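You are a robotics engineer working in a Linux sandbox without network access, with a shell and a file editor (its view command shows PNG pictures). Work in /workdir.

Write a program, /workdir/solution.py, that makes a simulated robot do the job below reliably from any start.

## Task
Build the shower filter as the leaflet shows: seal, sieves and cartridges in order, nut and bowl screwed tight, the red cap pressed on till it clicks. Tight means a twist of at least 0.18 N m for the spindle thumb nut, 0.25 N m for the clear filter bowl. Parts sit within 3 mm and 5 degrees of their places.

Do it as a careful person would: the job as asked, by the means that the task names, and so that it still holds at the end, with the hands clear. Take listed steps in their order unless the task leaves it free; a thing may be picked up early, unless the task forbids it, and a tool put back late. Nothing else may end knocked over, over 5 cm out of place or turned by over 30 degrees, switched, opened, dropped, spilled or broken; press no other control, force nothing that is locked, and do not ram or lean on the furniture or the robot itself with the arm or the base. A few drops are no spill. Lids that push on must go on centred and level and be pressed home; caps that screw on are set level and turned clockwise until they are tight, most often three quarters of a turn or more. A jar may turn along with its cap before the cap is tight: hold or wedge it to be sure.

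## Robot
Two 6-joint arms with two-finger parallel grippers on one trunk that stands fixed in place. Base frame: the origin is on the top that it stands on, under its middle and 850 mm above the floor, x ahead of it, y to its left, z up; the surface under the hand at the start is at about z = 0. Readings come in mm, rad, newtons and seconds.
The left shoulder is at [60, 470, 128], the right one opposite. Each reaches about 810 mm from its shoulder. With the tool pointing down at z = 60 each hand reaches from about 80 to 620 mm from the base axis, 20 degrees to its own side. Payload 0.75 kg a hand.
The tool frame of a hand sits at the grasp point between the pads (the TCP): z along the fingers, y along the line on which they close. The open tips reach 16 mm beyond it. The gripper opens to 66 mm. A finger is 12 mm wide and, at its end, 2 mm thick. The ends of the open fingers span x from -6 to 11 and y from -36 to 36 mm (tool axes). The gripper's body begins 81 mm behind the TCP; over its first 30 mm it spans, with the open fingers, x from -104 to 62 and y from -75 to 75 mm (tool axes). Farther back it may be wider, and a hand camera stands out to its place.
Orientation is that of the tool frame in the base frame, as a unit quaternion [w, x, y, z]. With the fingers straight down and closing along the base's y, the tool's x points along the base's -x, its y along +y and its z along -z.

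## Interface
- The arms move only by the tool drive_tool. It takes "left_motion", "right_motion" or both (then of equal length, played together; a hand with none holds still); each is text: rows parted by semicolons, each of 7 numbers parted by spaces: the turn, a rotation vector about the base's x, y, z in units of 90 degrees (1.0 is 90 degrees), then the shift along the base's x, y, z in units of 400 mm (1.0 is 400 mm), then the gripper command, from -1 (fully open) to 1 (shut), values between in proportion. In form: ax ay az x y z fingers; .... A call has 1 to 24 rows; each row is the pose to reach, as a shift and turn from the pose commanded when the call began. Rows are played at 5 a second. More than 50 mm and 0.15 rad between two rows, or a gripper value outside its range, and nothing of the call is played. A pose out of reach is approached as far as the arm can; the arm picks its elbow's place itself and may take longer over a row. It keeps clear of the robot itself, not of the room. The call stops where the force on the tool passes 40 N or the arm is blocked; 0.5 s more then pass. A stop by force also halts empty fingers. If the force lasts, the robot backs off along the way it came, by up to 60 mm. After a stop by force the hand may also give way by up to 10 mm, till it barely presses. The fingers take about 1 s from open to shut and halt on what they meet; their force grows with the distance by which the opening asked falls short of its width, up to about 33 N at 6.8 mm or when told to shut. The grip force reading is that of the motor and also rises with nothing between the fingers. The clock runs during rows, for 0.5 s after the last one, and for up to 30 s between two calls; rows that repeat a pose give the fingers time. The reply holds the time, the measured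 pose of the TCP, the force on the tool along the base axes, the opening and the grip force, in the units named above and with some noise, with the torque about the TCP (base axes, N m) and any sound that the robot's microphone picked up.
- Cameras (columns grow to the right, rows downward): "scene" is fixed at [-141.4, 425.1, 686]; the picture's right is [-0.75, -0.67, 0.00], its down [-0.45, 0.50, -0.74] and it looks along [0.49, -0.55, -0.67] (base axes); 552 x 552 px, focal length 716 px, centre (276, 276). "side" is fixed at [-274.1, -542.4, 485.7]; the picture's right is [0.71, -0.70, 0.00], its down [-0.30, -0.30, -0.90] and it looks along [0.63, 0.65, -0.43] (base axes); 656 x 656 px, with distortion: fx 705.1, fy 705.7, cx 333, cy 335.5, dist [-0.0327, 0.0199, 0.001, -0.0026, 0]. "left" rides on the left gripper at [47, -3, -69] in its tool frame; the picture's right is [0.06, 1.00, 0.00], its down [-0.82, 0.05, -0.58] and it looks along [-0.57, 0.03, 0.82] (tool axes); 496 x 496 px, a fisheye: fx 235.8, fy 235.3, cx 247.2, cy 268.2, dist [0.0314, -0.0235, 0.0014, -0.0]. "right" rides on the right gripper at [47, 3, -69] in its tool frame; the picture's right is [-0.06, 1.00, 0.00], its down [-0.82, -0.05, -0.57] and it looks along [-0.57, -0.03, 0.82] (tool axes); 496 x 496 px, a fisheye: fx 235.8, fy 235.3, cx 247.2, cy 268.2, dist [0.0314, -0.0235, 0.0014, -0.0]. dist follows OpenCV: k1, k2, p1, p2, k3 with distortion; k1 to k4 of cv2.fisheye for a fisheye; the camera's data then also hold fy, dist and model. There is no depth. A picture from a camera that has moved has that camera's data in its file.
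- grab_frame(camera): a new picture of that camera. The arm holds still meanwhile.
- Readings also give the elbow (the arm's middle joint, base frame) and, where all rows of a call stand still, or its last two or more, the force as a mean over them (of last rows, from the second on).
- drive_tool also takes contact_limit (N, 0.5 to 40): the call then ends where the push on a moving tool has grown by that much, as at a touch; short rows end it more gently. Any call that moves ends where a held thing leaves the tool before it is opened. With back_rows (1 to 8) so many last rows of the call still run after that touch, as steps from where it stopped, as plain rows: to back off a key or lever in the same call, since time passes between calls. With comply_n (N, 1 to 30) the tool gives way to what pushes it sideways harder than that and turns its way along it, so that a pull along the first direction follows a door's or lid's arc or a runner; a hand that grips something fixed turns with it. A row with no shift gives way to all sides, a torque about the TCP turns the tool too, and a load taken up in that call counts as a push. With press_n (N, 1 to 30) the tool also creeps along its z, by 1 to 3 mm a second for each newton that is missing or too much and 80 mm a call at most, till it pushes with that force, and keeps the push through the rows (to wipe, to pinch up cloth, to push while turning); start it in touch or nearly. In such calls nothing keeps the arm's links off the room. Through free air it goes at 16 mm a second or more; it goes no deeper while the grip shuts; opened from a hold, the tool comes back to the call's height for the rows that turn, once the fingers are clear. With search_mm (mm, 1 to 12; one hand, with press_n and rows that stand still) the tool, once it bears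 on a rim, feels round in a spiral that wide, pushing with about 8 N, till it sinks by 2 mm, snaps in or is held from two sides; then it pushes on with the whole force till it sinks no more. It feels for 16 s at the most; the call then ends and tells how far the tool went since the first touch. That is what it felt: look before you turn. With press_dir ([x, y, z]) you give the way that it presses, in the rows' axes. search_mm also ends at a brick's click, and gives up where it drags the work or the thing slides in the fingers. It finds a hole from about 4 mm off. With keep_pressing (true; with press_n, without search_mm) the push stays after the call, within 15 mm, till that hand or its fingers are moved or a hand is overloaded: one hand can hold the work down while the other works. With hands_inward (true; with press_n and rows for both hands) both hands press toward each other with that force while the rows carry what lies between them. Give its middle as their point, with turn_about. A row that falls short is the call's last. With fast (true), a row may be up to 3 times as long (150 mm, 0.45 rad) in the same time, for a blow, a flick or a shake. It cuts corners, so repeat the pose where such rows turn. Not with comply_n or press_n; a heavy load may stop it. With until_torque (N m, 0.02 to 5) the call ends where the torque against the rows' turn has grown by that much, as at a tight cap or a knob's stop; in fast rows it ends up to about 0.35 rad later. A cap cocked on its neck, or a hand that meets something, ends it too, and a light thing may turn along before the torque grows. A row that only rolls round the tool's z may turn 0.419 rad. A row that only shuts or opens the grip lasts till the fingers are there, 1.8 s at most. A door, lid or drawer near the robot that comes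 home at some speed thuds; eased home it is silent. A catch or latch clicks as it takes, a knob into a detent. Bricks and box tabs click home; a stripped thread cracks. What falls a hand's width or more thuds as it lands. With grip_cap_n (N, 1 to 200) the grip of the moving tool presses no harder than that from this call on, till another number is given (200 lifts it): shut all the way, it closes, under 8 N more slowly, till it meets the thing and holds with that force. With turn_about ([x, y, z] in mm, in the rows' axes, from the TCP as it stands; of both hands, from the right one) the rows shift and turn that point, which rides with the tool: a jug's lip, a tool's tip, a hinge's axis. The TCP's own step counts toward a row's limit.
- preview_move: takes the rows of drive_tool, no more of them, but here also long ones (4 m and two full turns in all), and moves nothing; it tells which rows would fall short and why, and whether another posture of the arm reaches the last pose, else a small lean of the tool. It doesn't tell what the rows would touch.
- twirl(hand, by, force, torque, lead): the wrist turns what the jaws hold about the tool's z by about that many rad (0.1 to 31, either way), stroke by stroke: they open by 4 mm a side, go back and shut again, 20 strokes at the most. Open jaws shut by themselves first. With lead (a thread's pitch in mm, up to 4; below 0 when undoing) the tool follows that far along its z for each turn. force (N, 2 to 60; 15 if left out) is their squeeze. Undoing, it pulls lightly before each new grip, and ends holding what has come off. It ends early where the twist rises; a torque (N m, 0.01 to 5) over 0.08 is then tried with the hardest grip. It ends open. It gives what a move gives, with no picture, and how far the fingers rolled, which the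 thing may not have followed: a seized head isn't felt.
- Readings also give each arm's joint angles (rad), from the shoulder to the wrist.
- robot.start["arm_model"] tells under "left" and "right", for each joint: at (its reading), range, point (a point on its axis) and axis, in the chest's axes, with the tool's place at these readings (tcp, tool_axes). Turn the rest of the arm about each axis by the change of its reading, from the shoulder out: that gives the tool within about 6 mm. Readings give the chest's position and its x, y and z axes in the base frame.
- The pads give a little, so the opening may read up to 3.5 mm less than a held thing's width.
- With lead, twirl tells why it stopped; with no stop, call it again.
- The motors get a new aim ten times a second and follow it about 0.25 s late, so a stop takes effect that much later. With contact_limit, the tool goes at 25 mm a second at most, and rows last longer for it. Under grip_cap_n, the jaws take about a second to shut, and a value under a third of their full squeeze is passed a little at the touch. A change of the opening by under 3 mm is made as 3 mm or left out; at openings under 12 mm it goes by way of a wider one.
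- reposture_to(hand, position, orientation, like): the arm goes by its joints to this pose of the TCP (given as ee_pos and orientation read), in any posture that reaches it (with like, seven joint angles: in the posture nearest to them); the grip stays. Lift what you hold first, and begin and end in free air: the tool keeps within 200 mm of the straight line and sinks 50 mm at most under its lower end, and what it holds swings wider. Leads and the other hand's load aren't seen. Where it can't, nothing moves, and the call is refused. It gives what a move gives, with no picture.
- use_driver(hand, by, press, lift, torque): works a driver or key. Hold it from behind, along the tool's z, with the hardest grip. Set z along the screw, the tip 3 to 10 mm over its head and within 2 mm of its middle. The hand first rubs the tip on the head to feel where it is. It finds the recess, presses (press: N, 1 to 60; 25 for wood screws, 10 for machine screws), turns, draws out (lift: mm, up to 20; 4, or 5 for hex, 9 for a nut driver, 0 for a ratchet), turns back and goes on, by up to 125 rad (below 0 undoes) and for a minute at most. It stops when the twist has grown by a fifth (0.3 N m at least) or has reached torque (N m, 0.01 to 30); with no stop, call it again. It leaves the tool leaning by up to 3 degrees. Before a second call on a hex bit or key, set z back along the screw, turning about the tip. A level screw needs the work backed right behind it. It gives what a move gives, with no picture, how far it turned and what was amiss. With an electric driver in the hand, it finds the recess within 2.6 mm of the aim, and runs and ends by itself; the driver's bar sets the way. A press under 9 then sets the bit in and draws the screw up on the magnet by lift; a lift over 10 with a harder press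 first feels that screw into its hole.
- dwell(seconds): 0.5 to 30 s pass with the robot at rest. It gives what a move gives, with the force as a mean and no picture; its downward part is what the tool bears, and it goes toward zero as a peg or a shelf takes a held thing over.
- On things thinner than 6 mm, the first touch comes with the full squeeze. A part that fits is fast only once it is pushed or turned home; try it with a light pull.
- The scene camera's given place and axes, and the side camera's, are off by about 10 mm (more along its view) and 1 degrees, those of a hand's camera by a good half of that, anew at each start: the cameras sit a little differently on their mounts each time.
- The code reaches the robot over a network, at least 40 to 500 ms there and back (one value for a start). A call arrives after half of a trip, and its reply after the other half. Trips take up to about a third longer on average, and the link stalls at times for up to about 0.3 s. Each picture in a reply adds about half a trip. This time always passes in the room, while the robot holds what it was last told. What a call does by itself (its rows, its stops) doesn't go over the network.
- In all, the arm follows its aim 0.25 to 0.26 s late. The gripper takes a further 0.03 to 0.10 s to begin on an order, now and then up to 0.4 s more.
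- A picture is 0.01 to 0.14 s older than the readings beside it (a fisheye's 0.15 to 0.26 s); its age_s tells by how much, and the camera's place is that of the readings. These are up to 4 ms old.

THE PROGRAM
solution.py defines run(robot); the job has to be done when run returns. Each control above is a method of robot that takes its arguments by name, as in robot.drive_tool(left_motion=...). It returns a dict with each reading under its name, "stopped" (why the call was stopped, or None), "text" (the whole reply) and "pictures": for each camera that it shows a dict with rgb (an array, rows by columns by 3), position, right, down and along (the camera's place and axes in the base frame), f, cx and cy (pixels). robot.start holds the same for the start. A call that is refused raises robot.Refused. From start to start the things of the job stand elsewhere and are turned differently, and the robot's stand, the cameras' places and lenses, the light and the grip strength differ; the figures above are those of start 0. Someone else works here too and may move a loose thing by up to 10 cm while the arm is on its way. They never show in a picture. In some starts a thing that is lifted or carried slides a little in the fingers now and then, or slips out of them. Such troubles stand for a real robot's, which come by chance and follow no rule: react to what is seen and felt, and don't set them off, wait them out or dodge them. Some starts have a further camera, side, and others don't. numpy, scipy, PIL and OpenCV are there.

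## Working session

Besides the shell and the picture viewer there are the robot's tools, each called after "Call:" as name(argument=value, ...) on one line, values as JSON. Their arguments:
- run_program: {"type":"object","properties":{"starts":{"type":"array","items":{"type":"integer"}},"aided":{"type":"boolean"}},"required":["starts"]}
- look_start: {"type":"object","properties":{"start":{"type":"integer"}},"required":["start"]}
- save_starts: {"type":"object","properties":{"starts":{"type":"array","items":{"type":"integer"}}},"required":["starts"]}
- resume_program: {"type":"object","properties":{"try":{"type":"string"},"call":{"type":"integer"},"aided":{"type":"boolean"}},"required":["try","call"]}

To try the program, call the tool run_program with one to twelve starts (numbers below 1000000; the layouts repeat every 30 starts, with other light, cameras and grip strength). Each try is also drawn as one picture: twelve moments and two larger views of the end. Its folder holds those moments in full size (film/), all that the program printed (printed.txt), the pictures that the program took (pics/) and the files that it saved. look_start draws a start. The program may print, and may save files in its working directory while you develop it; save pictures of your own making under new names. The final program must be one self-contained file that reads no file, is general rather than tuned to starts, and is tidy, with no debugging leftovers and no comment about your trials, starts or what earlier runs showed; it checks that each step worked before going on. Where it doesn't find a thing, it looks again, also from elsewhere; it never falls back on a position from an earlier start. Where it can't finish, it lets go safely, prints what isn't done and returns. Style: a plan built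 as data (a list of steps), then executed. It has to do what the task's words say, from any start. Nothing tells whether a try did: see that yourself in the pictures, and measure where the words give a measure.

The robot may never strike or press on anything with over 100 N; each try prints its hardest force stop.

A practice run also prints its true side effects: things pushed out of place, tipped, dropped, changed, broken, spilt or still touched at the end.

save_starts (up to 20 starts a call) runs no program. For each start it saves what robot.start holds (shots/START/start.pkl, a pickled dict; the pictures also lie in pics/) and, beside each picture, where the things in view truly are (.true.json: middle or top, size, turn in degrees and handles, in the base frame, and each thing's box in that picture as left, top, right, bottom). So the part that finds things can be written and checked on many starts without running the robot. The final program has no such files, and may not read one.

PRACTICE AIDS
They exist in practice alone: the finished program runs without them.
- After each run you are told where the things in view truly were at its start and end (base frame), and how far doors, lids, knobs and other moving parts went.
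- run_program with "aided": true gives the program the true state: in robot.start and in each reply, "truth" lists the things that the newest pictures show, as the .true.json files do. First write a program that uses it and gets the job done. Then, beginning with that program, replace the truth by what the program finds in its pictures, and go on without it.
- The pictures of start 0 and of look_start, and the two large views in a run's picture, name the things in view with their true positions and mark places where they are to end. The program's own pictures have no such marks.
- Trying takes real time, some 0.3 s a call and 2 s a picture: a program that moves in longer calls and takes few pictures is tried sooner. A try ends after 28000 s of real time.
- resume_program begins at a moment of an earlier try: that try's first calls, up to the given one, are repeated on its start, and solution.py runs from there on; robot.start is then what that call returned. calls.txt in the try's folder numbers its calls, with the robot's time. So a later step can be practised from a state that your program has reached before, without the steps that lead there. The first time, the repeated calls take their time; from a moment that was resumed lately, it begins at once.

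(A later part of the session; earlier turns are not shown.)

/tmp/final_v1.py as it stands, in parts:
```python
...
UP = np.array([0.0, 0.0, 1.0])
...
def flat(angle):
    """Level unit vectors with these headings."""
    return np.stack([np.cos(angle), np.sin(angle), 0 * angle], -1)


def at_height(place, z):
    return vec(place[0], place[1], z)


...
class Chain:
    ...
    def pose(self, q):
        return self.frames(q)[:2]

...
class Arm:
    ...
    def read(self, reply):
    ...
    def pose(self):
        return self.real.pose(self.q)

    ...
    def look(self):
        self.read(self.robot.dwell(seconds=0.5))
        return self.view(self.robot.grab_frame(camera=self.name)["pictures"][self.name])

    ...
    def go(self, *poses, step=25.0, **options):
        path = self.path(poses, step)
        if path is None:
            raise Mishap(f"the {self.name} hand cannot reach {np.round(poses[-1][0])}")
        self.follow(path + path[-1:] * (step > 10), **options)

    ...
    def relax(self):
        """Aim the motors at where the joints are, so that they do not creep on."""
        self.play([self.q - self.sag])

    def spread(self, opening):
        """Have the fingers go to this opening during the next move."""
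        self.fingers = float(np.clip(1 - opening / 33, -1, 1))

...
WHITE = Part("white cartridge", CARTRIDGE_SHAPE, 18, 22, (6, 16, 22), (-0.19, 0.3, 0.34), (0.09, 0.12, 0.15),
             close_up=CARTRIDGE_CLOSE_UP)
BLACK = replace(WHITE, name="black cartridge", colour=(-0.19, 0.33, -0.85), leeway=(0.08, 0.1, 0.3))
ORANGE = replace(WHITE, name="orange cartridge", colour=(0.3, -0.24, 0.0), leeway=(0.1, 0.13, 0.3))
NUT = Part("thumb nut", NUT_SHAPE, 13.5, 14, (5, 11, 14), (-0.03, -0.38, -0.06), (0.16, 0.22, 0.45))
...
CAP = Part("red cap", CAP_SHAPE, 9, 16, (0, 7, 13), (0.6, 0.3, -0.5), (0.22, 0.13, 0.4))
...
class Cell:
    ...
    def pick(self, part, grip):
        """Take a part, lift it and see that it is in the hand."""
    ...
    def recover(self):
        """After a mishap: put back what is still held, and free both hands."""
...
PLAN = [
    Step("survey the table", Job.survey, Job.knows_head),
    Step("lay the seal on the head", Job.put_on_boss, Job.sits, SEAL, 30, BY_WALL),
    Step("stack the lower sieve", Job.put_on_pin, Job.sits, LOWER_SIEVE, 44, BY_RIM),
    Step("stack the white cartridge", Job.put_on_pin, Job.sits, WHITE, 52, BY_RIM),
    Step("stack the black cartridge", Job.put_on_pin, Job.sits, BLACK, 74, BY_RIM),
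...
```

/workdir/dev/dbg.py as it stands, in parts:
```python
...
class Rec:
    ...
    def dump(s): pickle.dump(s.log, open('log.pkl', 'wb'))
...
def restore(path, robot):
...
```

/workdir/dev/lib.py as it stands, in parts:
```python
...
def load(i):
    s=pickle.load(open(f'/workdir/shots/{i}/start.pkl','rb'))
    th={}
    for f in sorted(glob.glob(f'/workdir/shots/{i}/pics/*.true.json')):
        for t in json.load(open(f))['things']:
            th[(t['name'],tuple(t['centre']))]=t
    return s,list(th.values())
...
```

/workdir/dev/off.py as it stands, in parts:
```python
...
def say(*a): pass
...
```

Call:
run_program(starts=[135,136,137,138,139,140,141,142,143,144])

```text
start 135: the program ran to its end; ended at 1406 s after 806 calls; force stops 0; side effects: none; picture: runs/046_start135/film.png
truly, at the start (base frame, mm): filter head middle [188.0, -39.0, 71.0], turned -85.0 degrees; seal ring middle [165.0, -255.0, 14.0], turned -90.0 degrees; sieve disc middle [237.0, 240.0, 8.0], turned -90.0 degrees; sieve disc middle [237.0, 180.0, 8.0], turned -90.0 degrees; white floss cartridge middle [165.0, 149.0, 15.0], turned -90.0 degrees; black carbon cartridge middle [165.0, 271.0, 15.0], turned -90.0 degrees; orange bead cartridge middle [165.0, 210.0, 15.0], turned -90.0 degrees; spindle thumb nut middle [160.0, -165.0, 11.0], turned -90.0 degrees; clear filter bowl middle [232.0, -170.0, 69.0], turned -90.0 degrees; red vent cap middle [240.0, -255.0, 12.0], turned -90.0 degrees; shower filter leaflet middle [450.0, 0.0, 133.0], turned -90.0 degrees; cartridge tray middle [200.0, 210.0, 6.0], turned -90.0 degrees; filter parts tray middle [200.0, -210.0, 6.0], turned -90.0 degrees
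truly, at the end (base frame, mm): filter head middle [183.0, -40.0, 71.0], turned -89.0 degrees; seal ring middle [183.0, -41.0, 33.0], turned -56.0 degrees; sieve disc middle [184.0, -41.0, 48.0], turned -104.0 degrees; sieve disc middle [183.0, -40.0, 122.0], turned -107.0 degrees; white floss cartridge middle [184.0, -41.0, 63.0], turned -60.0 degrees; black carbon cartridge middle [184.0, -40.0, 85.0], turned -70.0 degrees; orange bead cartridge middle [183.0, -40.0, 107.0], turned -64.0 degrees; spindle thumb nut middle [183.0, -40.0, 133.0], turned -129.0 degrees; clear filter bowl middle [183.0, -40.0, 100.0], turned 74.0 degrees; red vent cap middle [183.0, -40.0, 164.0], turned -61.0 degrees; filter parts tray middle [200.0, -210.0, 6.0], turned -90.0 degrees; cartridge tray middle [192.0, 212.0, 6.0], turned -89.0 degrees; shower filter leaflet middle [450.0, 0.0, 133.0], turned -90.0 degrees
The filter is built.

start 136: the program ran to its end; ended at 1556 s after 824 calls; force stops 0; side effects: none; picture: runs/046_start136/film.png
truly, at the start (base frame, mm): filter head middle [224.0, -44.0, 71.0], turned -76.0 degrees; seal ring middle [215.0, -305.0, 14.0], turned -90.0 degrees; sieve disc middle [287.0, 190.0, 8.0], turned -90.0 degrees; sieve disc middle [287.0, 130.0, 8.0], turned -90.0 degrees; white floss cartridge middle [215.0, 99.0, 15.0], turned -90.0 degrees; black carbon cartridge middle [215.0, 221.0, 15.0], turned -90.0 degrees; orange bead cartridge middle [215.0, 160.0, 15.0], turned -90.0 degrees; spindle thumb nut middle [210.0, -215.0, 11.0], turned -90.0 degrees; clear filter bowl middle [282.0, -220.0, 69.0], turned -90.0 degrees; red vent cap middle [290.0, -305.0, 12.0], turned -90.0 degrees; cartridge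 tray middle [250.0, 160.0, 6.0], turned -90.0 degrees; shower filter leaflet middle [500.0, -50.0, 133.0], turned -90.0 degrees; filter parts tray middle [250.0, -260.0, 6.0], turned -90.0 degrees
truly, at the end (base frame, mm): filter head middle [222.0, -47.0, 71.0], turned -79.0 degrees; seal ring middle [222.0, -48.0, 33.0], turned -6.0 degrees; sieve disc middle [223.0, -48.0, 122.0], turned -102.0 degrees; sieve disc middle [222.0, -47.0, 48.0], turned -98.0 degrees; white floss cartridge middle [222.0, -47.0, 63.0], turned -62.0 degrees; black carbon cartridge middle [223.0, -47.0, 85.0], turned -75.0 degrees; orange bead cartridge middle [223.0, -48.0, 107.0], turned -70.0 degrees; spindle thumb nut middle [222.0, -47.0, 133.0], turned -77.0 degrees; clear filter bowl middle [222.0, -47.0, 100.0], turned 84.0 degrees; red vent cap middle [222.0, -47.0, 164.0], turned -49.0 degrees; filter parts tray middle [250.0, -261.0, 6.0], turned -89.0 degrees; cartridge tray middle [250.0, 160.0, 6.0], turned -90.0 degrees; shower filter leaflet middle [500.0, -50.0, 133.0], turned -90.0 degrees
The filter is built.

start 137: the program ran to its end; ended at 1360 s after 790 calls; force stops 0; side effects: none; picture: runs/046_start137/film.png
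truly, at the start (base frame, mm): filter head middle [280.0, -45.0, 71.0], turned -69.0 degrees; seal ring middle [266.0, -293.0, 14.0], turned -92.0 degrees; sieve disc middle [337.0, 190.0, 8.0], turned -90.0 degrees; sieve disc middle [337.0, 130.0, 8.0], turned -90.0 degrees; white floss cartridge middle [265.0, 99.0, 15.0], turned -90.0 degrees; black carbon cartridge middle [265.0, 221.0, 15.0], turned -90.0 degrees; orange bead cartridge middle [265.0, 160.0, 15.0], turned -90.0 degrees; spindle thumb nut middle [264.0, -203.0, 11.0], turned -92.0 degrees; clear filter bowl middle [335.0, -210.0, 69.0], turned -92.0 degrees; red vent cap middle [341.0, -295.0, 12.0], turned -92.0 degrees; cartridge tray middle [300.0, 160.0, 6.0], turned -90.0 degrees; shower filter leaflet middle [550.0, -50.0, 133.0], turned -90.0 degrees; filter parts tray middle [302.0, -249.0, 6.0], turned -92.0 degrees
truly, at the end (base frame, mm): filter head middle [278.0, -43.0, 71.0], turned -70.0 degrees; seal ring middle [278.0, -44.0, 33.0], turned -23.0 degrees; sieve disc middle [278.0, -42.0, 48.0], turned -91.0 degrees; sieve disc middle [278.0, -43.0, 122.0], turned -93.0 degrees; white floss cartridge middle [278.0, -43.0, 63.0], turned -63.0 degrees; black carbon cartridge middle [279.0, -43.0, 85.0], turned -57.0 degrees; orange bead cartridge middle [278.0, -43.0, 107.0], turned -122.0 degrees; spindle thumb nut middle [278.0, -43.0, 133.0], turned -95.0 degrees; clear filter bowl middle [278.0, -43.0, 100.0], turned 64.0 degrees; red vent cap middle [278.0, -43.0, 164.0], turned -52.0 degrees; filter parts tray middle [302.0, -249.0, 6.0], turned -92.0 degrees; cartridge tray middle [300.0, 160.0, 6.0], turned -90.0 degrees
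The filter is built.

start 138: the program ran to its end; ended at 1359 s after 856 calls; force stops 0; side effects: none; picture: runs/046_start138/film.png
truly, at the start (base frame, mm): filter head middle [313.0, -74.0, 71.0], turned -80.0 degrees; seal ring middle [259.0, -289.0, 14.0], turned -88.0 degrees; sieve disc middle [336.0, 190.0, 8.0], turned -90.0 degrees; sieve disc middle [336.0, 130.0, 8.0], turned -90.0 degrees; white floss cartridge middle [264.0, 99.0, 15.0], turned -90.0 degrees; black carbon cartridge middle [264.0, 221.0, 15.0], turned -90.0 degrees; orange bead cartridge middle [264.0, 160.0, 15.0], turned -90.0 degrees; spindle thumb nut middle [250.0, -200.0, 11.0], turned -88.0 degrees; clear filter bowl middle [323.0, -202.0, 69.0], turned -88.0 degrees; red vent cap middle [334.0, -287.0, 12.0], turned -88.0 degrees; cartridge tray middle [299.0, 160.0, 6.0], turned -90.0 degrees; filter parts tray middle [292.0, -243.0, 6.0], turned -88.0 degrees; shower filter leaflet middle [550.0, -50.0, 133.0], turned -90.0 degrees
truly, at the end (base frame, mm): filter head middle [311.0, -71.0, 71.0], turned -87.0 degrees; seal ring middle [310.0, -71.0, 33.0], turned -83.0 degrees; sieve disc middle [311.0, -70.0, 122.0], turned -96.0 degrees; sieve disc middle [310.0, -70.0, 48.0], turned -94.0 degrees; white floss cartridge middle [311.0, -71.0, 63.0], turned -66.0 degrees; black carbon cartridge middle [311.0, -70.0, 85.0], turned -61.0 degrees; orange bead cartridge middle [311.0, -70.0, 107.0], turned -125.0 degrees; spindle thumb nut middle [311.0, -71.0, 133.0], turned -93.0 degrees; clear filter bowl middle [311.0, -71.0, 100.0], turned 71.0 degrees; red vent cap middle [311.0, -71.0, 164.0], turned -57.0 degrees; filter parts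 tray middle [292.0, -243.0, 6.0], turned -88.0 degrees; cartridge tray middle [299.0, 160.0, 6.0], turned -90.0 degrees
lay the seal on the head: stopped in row 7 (right hand): the held thing left the tool; the commanded pose is now the measured one
The filter is built.

start 139: the program ran to its end; ended at 1683 s after 869 calls; force stops 0; side effects: none; picture: runs/046_start139/film.png
truly, at the start (base frame, mm): filter head middle [306.0, -92.0, 71.0], turned -80.0 degrees; seal ring middle [265.0, -305.0, 14.0], turned -90.0 degrees; sieve disc middle [329.0, 199.0, 8.0], turned -88.0 degrees; sieve disc middle [331.0, 139.0, 8.0], turned -88.0 degrees; white floss cartridge middle [260.0, 106.0, 15.0], turned -88.0 degrees; black carbon cartridge middle [256.0, 228.0, 15.0], turned -88.0 degrees; orange bead cartridge middle [258.0, 167.0, 15.0], turned -88.0 degrees; spindle thumb nut middle [260.0, -215.0, 11.0], turned -90.0 degrees; clear filter bowl middle [332.0, -220.0, 69.0], turned -90.0 degrees; red vent cap middle [340.0, -305.0, 12.0], turned -90.0 degrees; cartridge tray middle [293.0, 168.0, 6.0], turned -88.0 degrees; shower filter leaflet middle [550.0, -50.0, 133.0], turned -90.0 degrees; filter parts tray middle [300.0, -260.0, 6.0], turned -90.0 degrees
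truly, at the end (base frame, mm): filter head middle [307.0, -94.0, 71.0], turned -79.0 degrees; seal ring middle [308.0, -94.0, 33.0], turned -63.0 degrees; sieve disc middle [307.0, -94.0, 48.0], turned -90.0 degrees; sieve disc middle [307.0, -94.0, 122.0], turned -94.0 degrees; white floss cartridge middle [307.0, -93.0, 63.0], turned -55.0 degrees; black carbon cartridge middle [307.0, -94.0, 85.0], turned -77.0 degrees; orange bead cartridge middle [308.0, -94.0, 107.0], turned -48.0 degrees; spindle thumb nut middle [307.0, -94.0, 133.0], turned -70.0 degrees; clear filter bowl middle [307.0, -94.0, 100.0], turned 76.0 degrees; red vent cap middle [307.0, -94.0, 164.0], turned -61.0 degrees; filter parts tray middle [300.0, -260.0, 6.0], turned -90.0 degrees; cartridge tray middle [294.0, 169.0, 6.0], turned -88.0 degrees
lay the seal on the head: stopped in row 1 (right hand): the held thing left the tool; the commanded pose is now the measured one
set the nut on the spindle: stopped in row 5 (right hand): the held thing left the tool; the commanded pose is now the measured one
The filter is built.

start 140: the program ran to its end; ended at 1668 s after 915 calls; force stops 0; side effects: none; picture: runs/046_start140/film.png
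truly, at the start (base frame, mm): filter head middle [206.0, -46.0, 71.0], turned -90.0 degrees; seal ring middle [207.0, -302.0, 14.0], turned -90.0 degrees; sieve disc middle [287.0, 190.0, 8.0], turned -90.0 degrees; sieve disc middle [287.0, 130.0, 8.0], turned -90.0 degrees; white floss cartridge middle [215.0, 99.0, 15.0], turned -90.0 degrees; black carbon cartridge middle [215.0, 221.0, 15.0], turned -90.0 degrees; orange bead cartridge middle [215.0, 160.0, 15.0], turned -90.0 degrees; spindle thumb nut middle [202.0, -212.0, 11.0], turned -90.0 degrees; clear filter bowl middle [274.0, -217.0, 69.0], turned -90.0 degrees; red vent cap middle [282.0, -303.0, 12.0], turned -90.0 degrees; cartridge tray middle [250.0, 160.0, 6.0], turned -90.0 degrees; shower filter leaflet middle [500.0, -50.0, 133.0], turned -90.0 degrees; filter parts tray middle [242.0, -257.0, 6.0], turned -90.0 degrees
truly, at the end (base frame, mm): filter head middle [198.0, -46.0, 71.0], turned -92.0 degrees; seal ring middle [198.0, -46.0, 33.0], turned -11.0 degrees; sieve disc middle [198.0, -46.0, 122.0], turned -105.0 degrees; sieve disc middle [198.0, -46.0, 48.0], turned -100.0 degrees; white floss cartridge middle [198.0, -46.0, 63.0], turned -55.0 degrees; black carbon cartridge middle [198.0, -46.0, 85.0], turned -73.0 degrees; orange bead cartridge middle [198.0, -46.0, 107.0], turned -142.0 degrees; spindle thumb nut middle [198.0, -46.0, 133.0], turned -76.0 degrees; clear filter bowl middle [198.0, -46.0, 100.0], turned 85.0 degrees; red vent cap middle [198.0, -46.0, 164.0], turned -50.0 degrees; filter parts tray middle [242.0, -257.0, 6.0], turned -90.0 degrees; cartridge tray middle [250.0, 160.0, 6.0], turned -90.0 degrees; shower filter leaflet middle [500.0, -50.0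, 133.0], turned -90.0 degrees
stack the white cartridge: stopped in row 5 (left hand): the held thing left the tool; the commanded pose is now the measured one
stack the orange cartridge: the orange cartridge does not sit in the fingers as it should
stack the orange cartridge: stopped in row 1 (left hand): the held thing left the tool; the commanded pose is now the measured one
The filter is built.

start 141: the program ran to its end; ended at 1392 s after 814 calls; force stops 0; side effects: none; picture: runs/046_start141/film.png
truly, at the start (base frame, mm): filter head middle [292.0, -48.0, 71.0], turned -93.0 degrees; seal ring middle [265.0, -305.0, 14.0], turned -90.0 degrees; sieve disc middle [337.0, 190.0, 8.0], turned -90.0 degrees; sieve disc middle [337.0, 130.0, 8.0], turned -90.0 degrees; white floss cartridge middle [265.0, 99.0, 15.0], turned -90.0 degrees; black carbon cartridge middle [265.0, 221.0, 15.0], turned -90.0 degrees; orange bead cartridge middle [265.0, 160.0, 15.0], turned -90.0 degrees; spindle thumb nut middle [260.0, -215.0, 11.0], turned -90.0 degrees; clear filter bowl middle [332.0, -220.0, 69.0], turned -90.0 degrees; red vent cap middle [340.0, -305.0, 12.0], turned -90.0 degrees; cartridge tray middle [300.0, 160.0, 6.0], turned -90.0 degrees; filter parts tray middle [300.0, -260.0, 6.0], turned -90.0 degrees; shower filter leaflet middle [550.0, -50.0, 133.0], turned -90.0 degrees
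truly, at the end (base frame, mm): filter head middle [289.0, -49.0, 71.0], turned -98.0 degrees; seal ring middle [289.0, -49.0, 33.0], turned -44.0 degrees; sieve disc middle [289.0, -48.0, 48.0], turned -91.0 degrees; sieve disc middle [290.0, -48.0, 122.0], turned -94.0 degrees; white floss cartridge middle [289.0, -48.0, 63.0], turned -63.0 degrees; black carbon cartridge middle [289.0, -48.0, 85.0], turned -56.0 degrees; orange bead cartridge middle [289.0, -48.0, 107.0], turned -123.0 degrees; spindle thumb nut middle [289.0, -49.0, 133.0], turned -140.0 degrees; clear filter bowl middle [289.0, -49.0, 100.0], turned 58.0 degrees; red vent cap middle [289.0, -49.0, 164.0], turned -81.0 degrees; filter parts tray middle [300.0, -260.0, 6.0], turned -90.0 degrees; cartridge tray middle [300.0, 160.0, 6.0], turned -90.0 degrees
The filter is built.

start 142: the program ran to its end; ended at 1506 s after 858 calls; force stops 0; side effects: none; picture: runs/046_start142/film.png
truly, at the start (base frame, mm): filter head middle [290.0, -78.0, 71.0], turned -104.0 degrees; seal ring middle [262.0, -293.0, 14.0], turned -91.0 degrees; sieve disc middle [337.0, 190.0, 8.0], turned -90.0 degrees; sieve disc middle [337.0, 130.0, 8.0], turned -90.0 degrees; white floss cartridge middle [265.0, 99.0, 15.0], turned -90.0 degrees; black carbon cartridge middle [265.0, 221.0, 15.0], turned -90.0 degrees; orange bead cartridge middle [265.0, 160.0, 15.0], turned -90.0 degrees; spindle thumb nut middle [258.0, -203.0, 11.0], turned -91.0 degrees; clear filter bowl middle [330.0, -209.0, 69.0], turned -91.0 degrees; red vent cap middle [337.0, -295.0, 12.0], turned -91.0 degrees; cartridge tray middle [300.0, 160.0, 6.0], turned -90.0 degrees; filter parts tray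 middle [298.0, -249.0, 6.0], turned -91.0 degrees; shower filter leaflet middle [550.0, -50.0, 133.0], turned -90.0 degrees
truly, at the end (base frame, mm): filter head middle [290.0, -71.0, 71.0], turned -107.0 degrees; seal ring middle [289.0, -71.0, 33.0], turned -50.0 degrees; sieve disc middle [290.0, -71.0, 122.0], turned -97.0 degrees; sieve disc middle [290.0, -71.0, 48.0], turned -24.0 degrees; white floss cartridge middle [290.0, -71.0, 63.0], turned -67.0 degrees; black carbon cartridge middle [290.0, -71.0, 85.0], turned -60.0 degrees; orange bead cartridge middle [290.0, -71.0, 107.0], turned -125.0 degrees; spindle thumb nut middle [290.0, -71.0, 133.0], turned -145.0 degrees; clear filter bowl middle [290.0, -71.0, 100.0], turned 76.0 degrees; red vent cap middle [290.0, -71.0, 164.0], turned -52.0 degrees; filter parts tray middle [297.0, -254.0, 6.0], turned -90.0 degrees; cartridge tray middle [298.0, 159.0, 6.0], turned -90.0 degrees
stack the lower sieve: the lower sieve does not sit in the fingers as it should
The filter is built.

start 143: the program ran to its end; ended at 1553 s after 880 calls; force stops 0; side effects: none; picture: runs/046_start143/film.png
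truly, at the start (base frame, mm): filter head middle [284.0, -56.0, 71.0], turned -112.0 degrees; seal ring middle [265.0, -305.0, 14.0], turned -90.0 degrees; sieve disc middle [337.0, 190.0, 8.0], turned -90.0 degrees; sieve disc middle [337.0, 130.0, 8.0], turned -90.0 degrees; white floss cartridge middle [265.0, 99.0, 15.0], turned -90.0 degrees; black carbon cartridge middle [265.0, 221.0, 15.0], turned -90.0 degrees; orange bead cartridge middle [265.0, 160.0, 15.0], turned -90.0 degrees; spindle thumb nut middle [260.0, -215.0, 11.0], turned -90.0 degrees; clear filter bowl middle [332.0, -220.0, 69.0], turned -90.0 degrees; red vent cap middle [340.0, -305.0, 12.0], turned -90.0 degrees; cartridge tray middle [300.0, 160.0, 6.0], turned -90.0 degrees; shower filter leaflet middle [550.0, -50.0, 133.0], turned -90.0 degrees; filter parts tray middle [300.0, -260.0, 6.0], turned -90.0 degrees
truly, at the end (base frame, mm): filter head middle [277.0, -46.0, 71.0], turned -119.0 degrees; seal ring middle [276.0, -45.0, 33.0], turned -46.0 degrees; sieve disc middle [277.0, -46.0, 122.0], turned -99.0 degrees; sieve disc middle [277.0, -45.0, 48.0], turned -95.0 degrees; white floss cartridge middle [277.0, -45.0, 63.0], turned -68.0 degrees; black carbon cartridge middle [277.0, -46.0, 85.0], turned -63.0 degrees; orange bead cartridge middle [277.0, -46.0, 107.0], turned -144.0 degrees; spindle thumb nut middle [277.0, -46.0, 133.0], turned -131.0 degrees; clear filter bowl middle [277.0, -46.0, 100.0], turned 63.0 degrees; red vent cap middle [277.0, -46.0, 164.0], turned -61.0 degrees; filter parts tray middle [300.0, -260.0, 6.0], turned -90.0 degrees; cartridge tray middle [299.0, 161.0, 6.0], turned -90.0 degrees
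stack the lower sieve: stopped in row 3 (left hand): the held thing left the tool; the commanded pose is now the measured one
set the nut on the spindle: stopped in row 3 (right hand): the held thing left the tool; the commanded pose is now the measured one
The filter is built.

start 144: the program ran to its end; ended at 1615 s after 891 calls; force stops 0; side effects: none; picture: runs/046_start144/film.png
truly, at the start (base frame, mm): filter head middle [282.0, -96.0, 71.0], turned -96.0 degrees; seal ring middle [265.0, -305.0, 14.0], turned -90.0 degrees; sieve disc middle [337.0, 190.0, 8.0], turned -90.0 degrees; sieve disc middle [337.0, 130.0, 8.0], turned -90.0 degrees; white floss cartridge middle [265.0, 99.0, 15.0], turned -90.0 degrees; black carbon cartridge middle [265.0, 221.0, 15.0], turned -90.0 degrees; orange bead cartridge middle [265.0, 160.0, 15.0], turned -90.0 degrees; spindle thumb nut middle [260.0, -215.0, 11.0], turned -90.0 degrees; clear filter bowl middle [332.0, -220.0, 69.0], turned -90.0 degrees; red vent cap middle [340.0, -305.0, 12.0], turned -90.0 degrees; cartridge tray middle [300.0, 160.0, 6.0], turned -90.0 degrees; filter parts tray middle [300.0, -260.0, 6.0], turned -90.0 degrees; shower filter leaflet middle [550.0, -50.0, 133.0], turned -90.0 degrees
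truly, at the end (base frame, mm): filter head middle [275.0, -100.0, 71.0], turned -98.0 degrees; seal ring middle [275.0, -100.0, 33.0], turned -62.0 degrees; sieve disc middle [275.0, -100.0, 122.0], turned -93.0 degrees; sieve disc middle [275.0, -100.0, 48.0], turned -93.0 degrees; white floss cartridge middle [275.0, -100.0, 63.0], turned -58.0 degrees; black carbon cartridge middle [275.0, -100.0, 85.0], turned -93.0 degrees; orange bead cartridge middle [275.0, -100.0, 107.0], turned -126.0 degrees; spindle thumb nut middle [275.0, -100.0, 133.0], turned -144.0 degrees; clear filter bowl middle [275.0, -100.0, 100.0], turned 60.0 degrees; red vent cap middle [275.0, -100.0, 164.0], turned -58.0 degrees; filter parts tray middle [300.0, -260.0, 6.0], turned -90.0 degrees; cartridge tray middle [299.0, 158.0, 6.0], turned -90.0 degrees
The filter is built.
```

View /workdir/runs/046_start140/film.png

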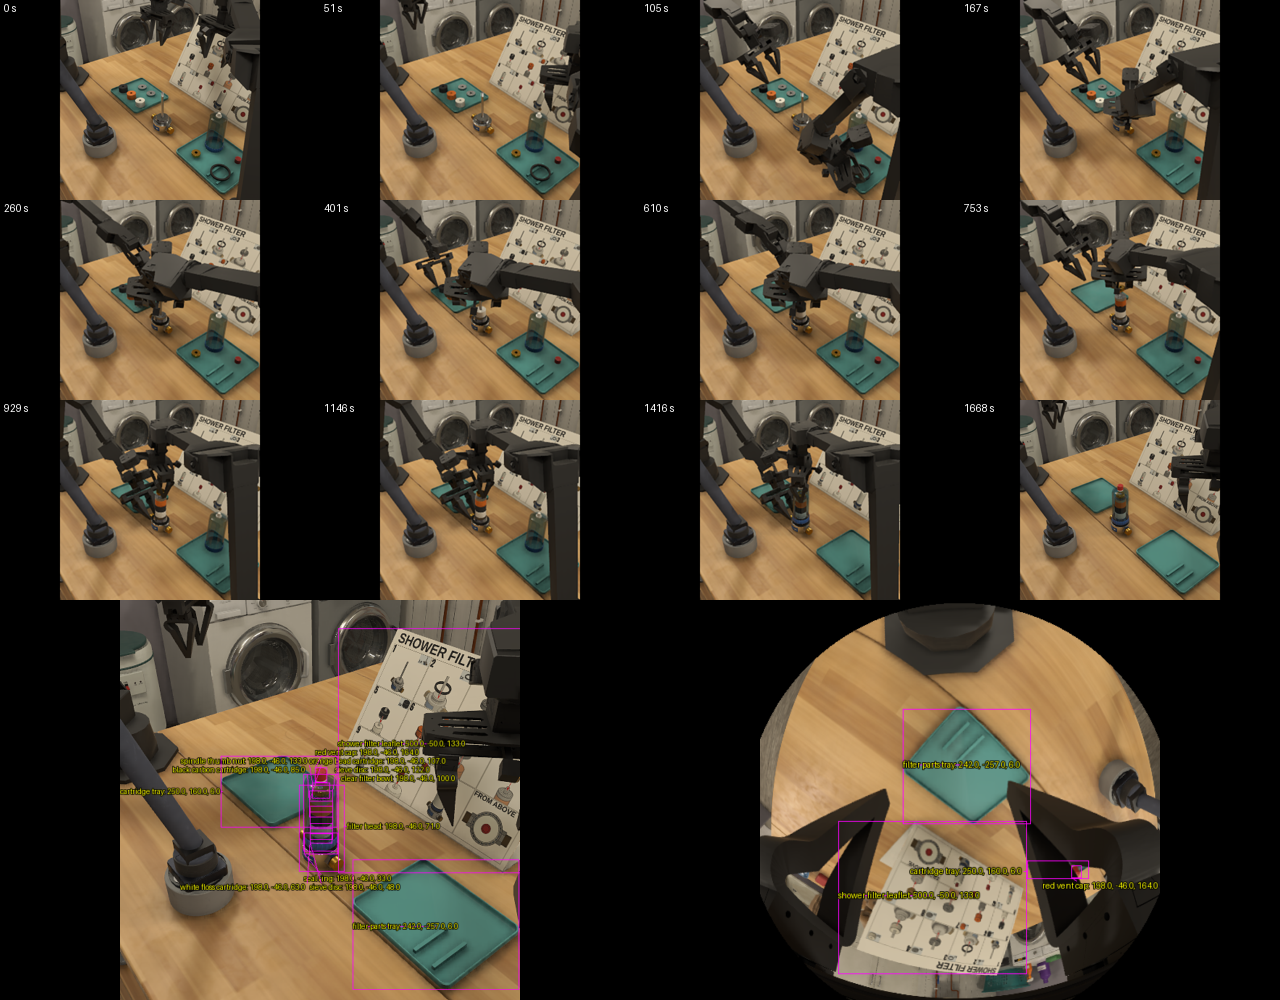

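```bash
cd /workdir; ls runs/046_start140; head -c 600 runs/046_start140/calls.txt; df -h /workdir | tail -1; du -sh runs; for d in runs/04[016]_start*; do grep -H "left the tool\|does not sit" $d/printed.txt 2>/dev/null | cut -c1-130; done
```

```text
calls.txt
film
film.png
pics
printed.txt
solution.py
1 1.0 s reposture_to
2 2.0 s reposture_to
3 5.0 s drive_tool
4 7.3 s drive_tool
5 8.6 s dwell
6 8.8 s grab_frame
7 12.0 s drive_tool
8 13.3 s dwell
9 13.6 s grab_frame
10 16.9 s drive_tool
11 18.2 s dwell
12 18.5 s grab_frame
13 23.9 s drive_tool
14 25.4 s drive_tool
15 26.7 s dwell
16 27.0 s grab_frame
17 30.9 s drive_tool
18 32.2 s dwell
19 32.5 s grab_frame
20 35.2 s drive_tool
21 37.7 s drive_tool
22 39.0 s dwell
23 39.3 s grab_frame
24 42.6 s drive_tool
25 43.9 s dwell
26 44.2 s grab_frame
27 46.7 s drive_tool
28 48.0 s dwell
29 48.4 s grab_frame
30 50.5 s drive_tool
31 51.8 s dwell
32 52/dev/vda        252G  5.1G   77G   7% /
2.9G	runs
runs/040_start96/printed.txt:lay the seal on the head: stopped in row 5 (right hand): the held thing left the tool; the commanded 
runs/040_start96/printed.txt:stack the upper sieve: stopped in row 6 (left hand): the held thing left the tool; the commanded pose
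runs/041_start109/printed.txt:stack the upper sieve: stopped in row 3 (left hand): the held thing left the tool; the commanded pos
runs/041_start112/printed.txt:stack the upper sieve: stopped in row 7 (left hand): the held thing left the tool; the commanded pos
runs/041_start112/printed.txt:stack the upper sieve: stopped in row 3 (left hand): the held thing left the tool; the commanded pos
runs/041_start113/printed.txt:screw the nut tight: stopped in row 1 (right hand): the held thing left the tool; the commanded pose
runs/041_start113/printed.txt:screw the nut tight: stopped in row 1 (right hand): the held thing left the tool; the commanded pose
runs/041_start113/printed.txt:screw the nut tight: stopped in row 1 (right hand): the held thing left the tool; the commanded pose
runs/041_start114/printed.txt:stack the upper sieve: stopped in row 3 (left hand): the held thing left the tool; the commanded pos
runs/041_start115/printed.txt:stack the upper sieve: stopped in row 3 (left hand): the held thing left the tool; the commanded pos
runs/041_start115/printed.txt:screw the nut tight: stopped in row 1 (right hand): the held thing left the tool; the commanded pose
runs/046_start138/printed.txt:lay the seal on the head: stopped in row 7 (right hand): the held thing left the tool; the commanded
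runs/046_start139/printed.txt:lay the seal on the head: stopped in row 1 (right hand): the held thing left the tool; the commanded
runs/046_start139/printed.txt:set the nut on the spindle: stopped in row 5 (right hand): the held thing left the tool; the command
runs/046_start140/printed.txt:stack the white cartridge: stopped in row 5 (left hand): the held thing left the tool; the commanded
runs/046_start140/printed.txt:stack the orange cartridge: the orange cartridge does not sit in the fingers as it should
runs/046_start140/printed.txt:stack the orange cartridge: stopped in row 1 (left hand): the held thing left the tool; the commande
runs/046_start142/printed.txt:stack the lower sieve: the lower sieve does not sit in the fingers as it should
runs/046_start143/printed.txt:stack the lower sieve: stopped in row 3 (left hand): the held thing left the tool; the commanded pos
runs/046_start143/printed.txt:set the nut on the spindle: stopped in row 3 (right hand): the held thing left the tool; the command
```

```bash
cd /workdir; cat > dev/drops.py <<'EOF'
import pickle,sys,numpy as np,glob
np.set_printoptions(precision=0,suppress=True,linewidth=250)
for d in sorted(glob.glob(sys.argv[1])):
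    try: log=pickle.load(open(d+'/log.pkl','rb'))
    except Exception: continue
    for i,(n,kw,o) in enumerate(log):
        if o.get('stopped') and 'left the tool' in o['stopped']:
            h='left' if 'left hand' in o['stopped'] else 'right'
            j=i
            while j>0 and not log[j][1].get('grip_cap_n'): j-=1
            if log[j][1].get('grip_cap_n')==200: continue
            p0=np.array(log[j][2][h+'_ee_pos']); p=np.array(o[h+'_ee_pos'])
            tr=None
            for k in range(i,min(i+30,len(log))):
                t=log[k][2].get('truth')
                if t:
                    odd=[(x['name'],x['centre'],x['tilt']) for x in t if x['tilt'] and 'leaflet' not in x['name']]
                    if odd: tr=odd;break
            print(d[5:],i,h,'w',log[j][2][h+'_gripper_width'],'from',p0,'moved',p-p0,o['stopped'][:18],[log[k][2].get('heard') for k in range(i,i+3) if log[k][2].get('heard')],tr)
EOF
python3 dev/drops.py 'runs/0[0-4][0-9]_start*'
```

```text
Traceback (most recent call last):
  File "/workdir/dev/drops.py", line 6, in <module>
    for i,(n,kw,o) in enumerate(log):
          ^^^^^^^^
ValueError: too many values to unpack (expected 3)
```

```bash
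cd /workdir; python3 dev/drops.py 'runs/0[2-4][0-9]_start*' 2>&1 | cut -c1-260; python3 dev/drops.py 'runs/0[34][0-9]_start*' 2>&1 | wc -l
```

```text
035_start9 139 left w 34.7 from [229. 186.  24.] moved [-0. -0. 45.] stopped in row 3 ( [] None
035_start9 172 left w 34.4 from [227. 186.  24.] moved [ -2.  -0. 129.] stopped in row 5 ( [] None
040_start96 80 right w 3.4 from [ 268. -328.   35.] moved [ 30. 217.  79.] stopped in row 5 ( [] [('sieve disc', [337.0, 188.0, 52.0], 1)]
040_start96 336 left w 32.6 from [343. 138.  29.] moved [ -2.  -5. 147.] stopped in row 6 ( ['thud'] [('sieve disc', [333.0, 114.0, 8.0], 180)]
041_start109 344 left w 32.8 from [320. 198.  23.] moved [ 2.  0. 45.] stopped in row 3 ( [] None
041_start112 407 left w 32.8 from [333. 186.  22.] moved [ -5. -41. 150.] stopped in row 7 ( ['thud'] [('sieve disc', [341.0, 230.0, 8.0], 180)]
041_start112 446 left w 32.8 from [337. 230.  20.] moved [ 1.  0. 14.] stopped in row 3 ( [] None
041_start114 327 left w 32.8 from [327. 126.  21.] moved [ 4.  0. 44.] stopped in row 3 ( [] None
041_start115 324 left w 32.9 from [337. 194.  23.] moved [-2. -1. 14.] stopped in row 3 ( [] None
9
```

```bash
cd /workdir; mkdir -p keep; cp /tmp/final_v1.py keep/final_v1.py; rm -rf keep/src_v1; cp -r src keep/src_v1; cat dev/off.py; cat >> dev/dbg.py <<'EOF'

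def resume(robot, pattern, name):
    "restore the checkpoint whose readings match robot.start"
    import glob
    for d in sorted(glob.glob('/workdir/runs/' + pattern)):
        try:
            n = int([l for l in open(d + '/out.txt') if l.startswith('CHECKPOINT ' + name + ' ')][0].split()[2])
            log = pickle.load(open(d + '/log.pkl', 'rb'))
        except Exception: continue
        while 'right_ee_pos' not in log[n][2]: n -= 1
        if np.allclose(log[n][2]['right_ee_pos'], robot.start['right_ee_pos'], atol=0.3) and np.allclose(log[n][2]['left_ee_pos'], robot.start['left_ee_pos'], atol=0.3):
            say('resumed', d); job = restore(d + '/ck_%s.pkl' % name, robot)
            for a in job.arms: a.read(robot.start)
            return job
    raise SystemExit('no checkpoint')
KEYS = {'white cartridge': 'white', 'black cartridge': 'black', 'orange cartridge': 'orange', 'thumb nut': 'nut', 'red cap': 'cap', 'bowl': 'bowl', 'seal ring': 'seal', 'lower sieve': 'sieve', 'upper sieve': 'sieve'}
def true_of(robot, part):
    for n, kw, o in robot.log[::-1]:
        if o.get('pictures'):
            return next((t for t in o.get('truth', []) if KEYS[part.name] in t['name']), None)
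EOF
cat > dev/e43.py <<'EOF'

def run(robot):
    robot = Rec(robot)
    job = resume(robot, '041_start*', 'cal')
    rng = np.random.default_rng(int(robot.start['t']))
    ways = {s.part: s.way for s in PLAN if isinstance(s.way, Grip)}
    parts = [WHITE, NUT, BLACK, CAP, ORANGE]
    for k in range(4):
        for part in list(parts):
            try:
                hold = job.pick(part, ways[part]); arm = hold.arm
                p, R = arm.pose()
                p = at_height(p, 175)
                arm.go((p, R))
                aside = flat(rng.uniform(0, 6.3)) * 25
                arm.spread(arm.opening + 6)
                try: arm.go((p + aside, R), step=8)
                except Mishap as e: say('  ', e)
                job.hold = None
                arm.spread(66); arm.relax(); arm.go((p + UP * 30, R)); arm.look()
                t = true_of(robot, part)
                say('DROP', part.name, hold.origin, t and (t['centre'], t['tilt']))
                if t is None or t['tilt'] > 5 and not (t['tilt'] > 175 and part.height == 22): parts.remove(part)
            except Mishap as e:
                say('DROP fail', part.name, e); parts.remove(part); job.recover()
    robot.dump()
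EOF
./mk dev/e43.py; grep "CHECKPOINT cal" runs/041_start1{10,11,16,17}/out.txt
```

```text
import sys; sys.path.insert(0,'/workdir/dev')
import lib, glob, pickle, json
from lib import load, mont, save, plot
for f in sorted(glob.glob('/workdir/src/*.py')): exec(compile(open(f).read(),f,'exec'))
np.set_printoptions(precision=2,suppress=True,linewidth=220)
class Fake:
    def __init__(s,start): s.start=start
def overlay(v,W,k=1,col=(255,0,255),im=None,dots=False):
    if im is None: im=cv2.resize(v.raw,None,fx=k,fy=k,interpolation=cv2.INTER_CUBIC)
    for w in W:
        uv=np.round(((v.pixels(w)+0.5)*k-0.5)*16).astype(np.int32)
        if dots:
            for p in uv: cv2.circle(im,tuple(int(x) for x in p),12,col,-1,cv2.LINE_AA,4)
        else: cv2.polylines(im,[uv],False,col,1,cv2.LINE_AA,4)
    return im
def replay(d):
    "returns start, arms, list of (hand, view, index in log), log"
    L=pickle.load(open(d+'/log.pkl','rb')); st=L[0][2]
    for c in st['pictures']: st['pictures'][c]['rgb']=cv2.imread(f'{d}/pics/000_{c}.png')[:,:,::-1].copy()
    fs=iter(sorted((f for f in glob.glob(d+'/pics/*.png') if '/000_' not in f),key=lambda f:int(f.split('/')[-1].split('_')[0])))
    A={h:Arm(Fake(st),h) for h in HANDS}; V=[]
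    for h in HANDS: find_mount(A[h].view(st['pictures'][h]))
    for i,(n,kw,o) in enumerate(L[1:],1):
        if 'left_ee_pos' in o:
            for a in A.values(): a.read(o)
        for c,p in o.get('pictures',{}).items():
            f=next(fs); assert f.endswith(c+'.png'); p['rgb']=cv2.imread(f)[:,:,::-1].copy()
            if c in A: v=A[c].view(p); v.call=i; v.truth=o.get('truth'); V.append(v)
    return st,A,V,L
def survey(d,n=10,upto=None):
    st,A,V,L=replay(d)
    for a in A.values(): a.read(st)
    V0=[A[h].view(st['pictures'][h]) for h in HANDS]
    for v in V0: v.q=v.arm.chain.zero.copy(); v.opening=st[v.arm.name+'_gripper_width']; v.update()
    S=Survey(A.values(),[find_tray(v,v.arm.side) for v in V0]); S.add(V0+V[:n],(30,20,12,6,3,2))
    for v in V[n:upto]: v.update(); S.add([v])
    for v in V: v.update()
    N={t['name']:np.array(t['centre']) for t in st['truth']} if 'truth' in st else None
    tomap=None
    if N:
        a,b=N['cartridge tray'],N['filter parts tray']; c,e=at_height(S.trays[0],6),at_height(S.trays[1],6)
        Rz=turn(UP*(np.arctan2(*(c-e)[1::-1])-np.arctan2(*(a-b)[1::-1]))); tomap=lambda p: Rz@(np.array(p)-(a+b)/2)+(c+e)/2
    return st,A,V,L,S,tomap
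def upright(v,c,half,z0,z1,k=6,grid=10):
    "picture on the vertical plane through c facing the camera"
    n=unit(np.cross(at_height(c,0)-at_height(v.eye,0),UP))
    X,Z=np.meshgrid(np.arange(-half*k,half*k)/k,np.arange(z1*k,z0*k,-1)/k)
    uv=v.pixels(at_height(c,0)+X[...,None]*n+Z[...,None]*UP).astype(np.float32)
    im=cv2.remap(v.raw,uv[...,0],uv[...,1],cv2.INTER_CUBIC)
    def to(P):
        m=np.cross(UP,n); d=P-v.eye; Q=v.eye+d*((at_height(c,0)-v.eye)@m/(d@m))[...,None]
        return np.stack([((Q-at_height(c,0))@n+half)*k,(z1-Q[...,2])*k],-1)
    if grid:
        for z in range(int(np.ceil(z0/grid))*grid,z1,grid):
            y=int((z1-z)*k); im[y-1:y,:12]=(255,0,255); cv2.putText(im,str(z),(14,y+4),0,.4,(255,0,255))
        for x in range(-(half//grid)*grid,half,grid): im[-10:,int((x+half)*k)]=(255,0,255)
    return im,to
def lines(im,to,W,col=(0,255,0)):
    for w in W: cv2.polylines(im,[np.round(to(w)*16).astype(np.int32)],False,col,1,cv2.LINE_AA,4)
    return im
def dims(items,shape,spread=(3,3,.3,1e-4,1e-4,1e-4),w0=2.):
    "items: list of (views, foot, axis); fit the pose of each and every line's radius and height"
    import copy; sh=copy.deepcopy(shape); sh.rims=[list(r) for r in sh.rims]; sh.walls=[list(w) for w in sh.walls]
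    nl=len(sh.rims)+len(sh.walls); n=2*nl+6*len(items); x=np.zeros(n)
    pr=np.diag(np.r_[[w0]*(2*nl),np.tile(np.array(spread,float)**-2,len(items))])
    for reach in (2.5,2,2,1.5,1.5,1.5,1.5):
        H=pr.copy(); b=pr@x; st=[[] for _ in range(nl)]
        for i,(vs,f0,a0) in enumerate(items):
            o=2*nl+6*i; foot=f0+x[o:o+3]; ax=turn(x[o+3:o+6])@a0
            for v in vs:
                P,Tn,shd,ln=sh.outline(foot,ax,v.eye); seen=v.sees(P)
                pl,sc,_=v.edges(P,Tn,reach,lambda a,b: colour_step(a,b,shd[:,None])); m,g=v.misses(P,pl); w=seen*sc**2/(sc**2+400)*cauchy(m,reach/3)/.5
                J=np.zeros((len(P),n)); r=np.arange(len(P)); d=P-foot; J[r,2*ln]=(g*unit(d-np.outer(d@ax,ax))).sum(1); J[r,2*ln+1]=g@ax; J[:,o:o+3]=g; J[:,o+3:o+6]=np.cross(d,g)
                H+=J.T*w@J; b+=J.T@(w*m)
                for k in range(nl): st[k]+=list(((sc>6)&(abs(m)<.8))[seen&(ln==k)])
        d=-np.linalg.solve(H,b); x+=d
        for k,r in enumerate(sh.rims): r[0]+=d[2*k]; r[1]+=d[2*k+1]
        for k,r in enumerate(sh.walls,len(sh.rims)): r[0]+=d[2*k]
    print(' rims',[(round(float(r[0]),1),round(float(r[1]),1)) for r in sh.rims],'walls',[round(float(w[0]),1) for w in sh.walls],'agree',[round(float(np.mean(s)),2) if s else None for s in st])
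    return sh,x[2*nl:].reshape(-1,6)
def dots(im,to,v,shape,f,ax,col=(0,255,0)):
    P=shape.outline(f,ax,v.eye)[0]
    for p in to(P[v.shows(v.pixels(P))]): cv2.circle(im,tuple(np.round(p).astype(int).tolist()),1,col,-1)
    return im
_d=open('/workdir/dev/dbg.py').read(); exec(_d); 
def say(*a): pass
np.set_printoptions(precision=2,suppress=True,linewidth=220)
def views_of(d,ck=None):
    "views of a (resumed) run with the calibration of a checkpoint"
    L=pickle.load(open(d+'/log.pkl','rb')); j=restore(ck or d+'/ck_cal.pkl',None); A={a.name:a for a in j.arms}; V=[]
    fs=sorted(glob.glob(d+'/pics/*.png'),key=lambda f:int(f.split('/')[-1].split('_')[0])); n=sum(len(o.get('pictures',{})) for _,_,o in L[1:]); fs=iter(fs[len(fs)-n:])
    for i,(n,kw,o) in enumerate(L[1:],1):
        if 'left_ee_pos' in o:
            for a in A.values(): a.read(o)
        for c,p in o.get('pictures',{}).items():
            f=next(fs); assert f.endswith(c+'.png'); p['rgb']=cv2.imread(f)[:,:,::-1].copy()
            if c in A: v=A[c].view(p); v.call=i; v.truth=o.get('truth'); v.file=f.split('/')[-1]; V.append(v)
    return j,V,L
def crop(v,items,half=80,k=4,at=None):
    "items: (shape, foot, axis); enlarged crop with the outlines' points"
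    P=np.vstack([s.outline(f,a,v.eye)[0] for s,f,a in items]); uv=v.pixels(P); c=(uv.min(0)+uv.max(0))/2 if at is None else v.pixels(at)
    im=cv2.warpAffine(v.raw,np.array([[k,0,(half-c[0])*k],[0,k,(half-c[1])*k]],float),(2*half*k,2*half*k),flags=cv2.INTER_CUBIC)
    for p,ok in zip((uv-c+half)*k,v.sees(P)): cv2.circle(im,tuple(np.round(p).astype(int).tolist()),1,(0,255,0) if ok else (255,0,0),-1)
    cv2.putText(im,getattr(v,'file',''),(4,14),0,.45,(255,255,0)); return im
def sheet(name,ims,cols):
    while len(ims)%cols: ims.append(ims[0]*0)
    cv2.imwrite('/workdir/v/'+name+'.png',np.vstack([np.hstack(ims[i:i+cols]) for i in range(0,len(ims),cols)])[:,:,::-1])
runs/041_start110/out.txt:CHECKPOINT cal 46
runs/041_start111/out.txt:CHECKPOINT cal 46
runs/041_start116/out.txt:CHECKPOINT cal 46
runs/041_start117/out.txt:CHECKPOINT cal 46
```

Call:
resume_program(try="041_start110", call=45, aided=true)

```text
start 110: the program ran to its end; ended at 719 s after 408 calls; force stops 0; side effects: none; picture: runs/047_start110/film.png
truly, at the start (base frame, mm): filter head middle [206.0, -46.0, 71.0], turned -90.0 degrees; seal ring middle [207.0, -302.0, 14.0], turned -90.0 degrees; sieve disc middle [287.0, 190.0, 8.0], turned -90.0 degrees; sieve disc middle [287.0, 130.0, 8.0], turned -90.0 degrees; white floss cartridge middle [215.0, 99.0, 15.0], turned -90.0 degrees; black carbon cartridge middle [215.0, 221.0, 15.0], turned -90.0 degrees; orange bead cartridge middle [215.0, 160.0, 15.0], turned -90.0 degrees; spindle thumb nut middle [202.0, -212.0, 11.0], turned -90.0 degrees; clear filter bowl middle [274.0, -217.0, 69.0], turned -90.0 degrees; red vent cap middle [282.0, -303.0, 12.0], turned -90.0 degrees; shower filter leaflet middle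 [500.0, -50.0, 133.0], turned -90.0 degrees; cartridge tray middle [250.0, 160.0, 6.0], turned -90.0 degrees; filter parts tray middle [242.0, -257.0, 6.0], turned -90.0 degrees
truly, at the end (base frame, mm): filter head middle [206.0, -46.0, 71.0], turned -90.0 degrees; seal ring middle [207.0, -302.0, 14.0], turned -90.0 degrees; sieve disc middle [286.0, 190.0, 8.0], turned -90.0 degrees; sieve disc middle [285.0, 130.0, 8.0], turned -90.0 degrees; white floss cartridge middle [206.0, 103.0, 15.0], turned -90.0 degrees; black carbon cartridge middle [202.0, 223.0, 15.0], turned -96.0 degrees; orange bead cartridge middle [215.0, 163.0, 15.0], turned -78.0 degrees; spindle thumb nut middle [228.0, -186.0, 11.0], turned -28.0 degrees; clear filter bowl middle [274.0, -217.0, 69.0], turned -90.0 degrees; red vent cap middle [272.0, -306.0, 12.0], turned -93.0 degrees; cartridge tray middle [248.0, 160.0, 6.0], turned -90.0 degrees; filter parts tray middle [242.0, -257.0, 6.0], turned -90.0 degrees; shower filter leaflet middle [500.0, -50.0, 133.0], turned -90.0 degrees
```

Call:
resume_program(try="041_start117", call=45, aided=true)

```text
start 117: the program ran to its end; ended at 688 s after 477 calls; force stops 0; side effects: none; picture: runs/048_start117/film.png
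truly, at the start (base frame, mm): filter head middle [283.0, -81.0, 71.0], turned -100.0 degrees; seal ring middle [265.0, -305.0, 14.0], turned -90.0 degrees; sieve disc middle [337.0, 190.0, 8.0], turned -90.0 degrees; sieve disc middle [337.0, 130.0, 8.0], turned -90.0 degrees; white floss cartridge middle [265.0, 99.0, 15.0], turned -90.0 degrees; black carbon cartridge middle [265.0, 221.0, 15.0], turned -90.0 degrees; orange bead cartridge middle [265.0, 160.0, 15.0], turned -90.0 degrees; spindle thumb nut middle [260.0, -215.0, 11.0], turned -90.0 degrees; clear filter bowl middle [332.0, -220.0, 69.0], turned -90.0 degrees; red vent cap middle [340.0, -305.0, 12.0], turned -90.0 degrees; shower filter leaflet middle [550.0, -50.0, 133.0], turned -90.0 degrees; cartridge tray middle [300.0, 160.0, 6.0], turned -90.0 degrees; filter parts tray middle [300.0, -260.0, 6.0], turned -90.0 degrees
truly, at the end (base frame, mm): filter head middle [283.0, -81.0, 71.0], turned -100.0 degrees; seal ring middle [265.0, -305.0, 14.0], turned -90.0 degrees; sieve disc middle [334.0, 191.0, 8.0], turned -89.0 degrees; sieve disc middle [335.0, 131.0, 8.0], turned -89.0 degrees; white floss cartridge middle [264.0, 99.0, 15.0], turned -91.0 degrees; black carbon cartridge middle [260.0, 229.0, 15.0], turned -80.0 degrees; orange bead cartridge middle [242.0, 152.0, 15.0], turned -105.0 degrees; spindle thumb nut middle [252.0, -216.0, 11.0], turned -101.0 degrees; clear filter bowl middle [332.0, -220.0, 69.0], turned -90.0 degrees; red vent cap middle [334.0, -305.0, 12.0], turned -84.0 degrees; cartridge tray middle [297.0, 160.0, 6.0], turned -89.0 degrees; filter parts tray middle [300.0, -260.0, 6.0], turned -90.0 degrees; shower filter leaflet middle [550.0, -50.0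, 133.0], turned -90.0 degrees
```

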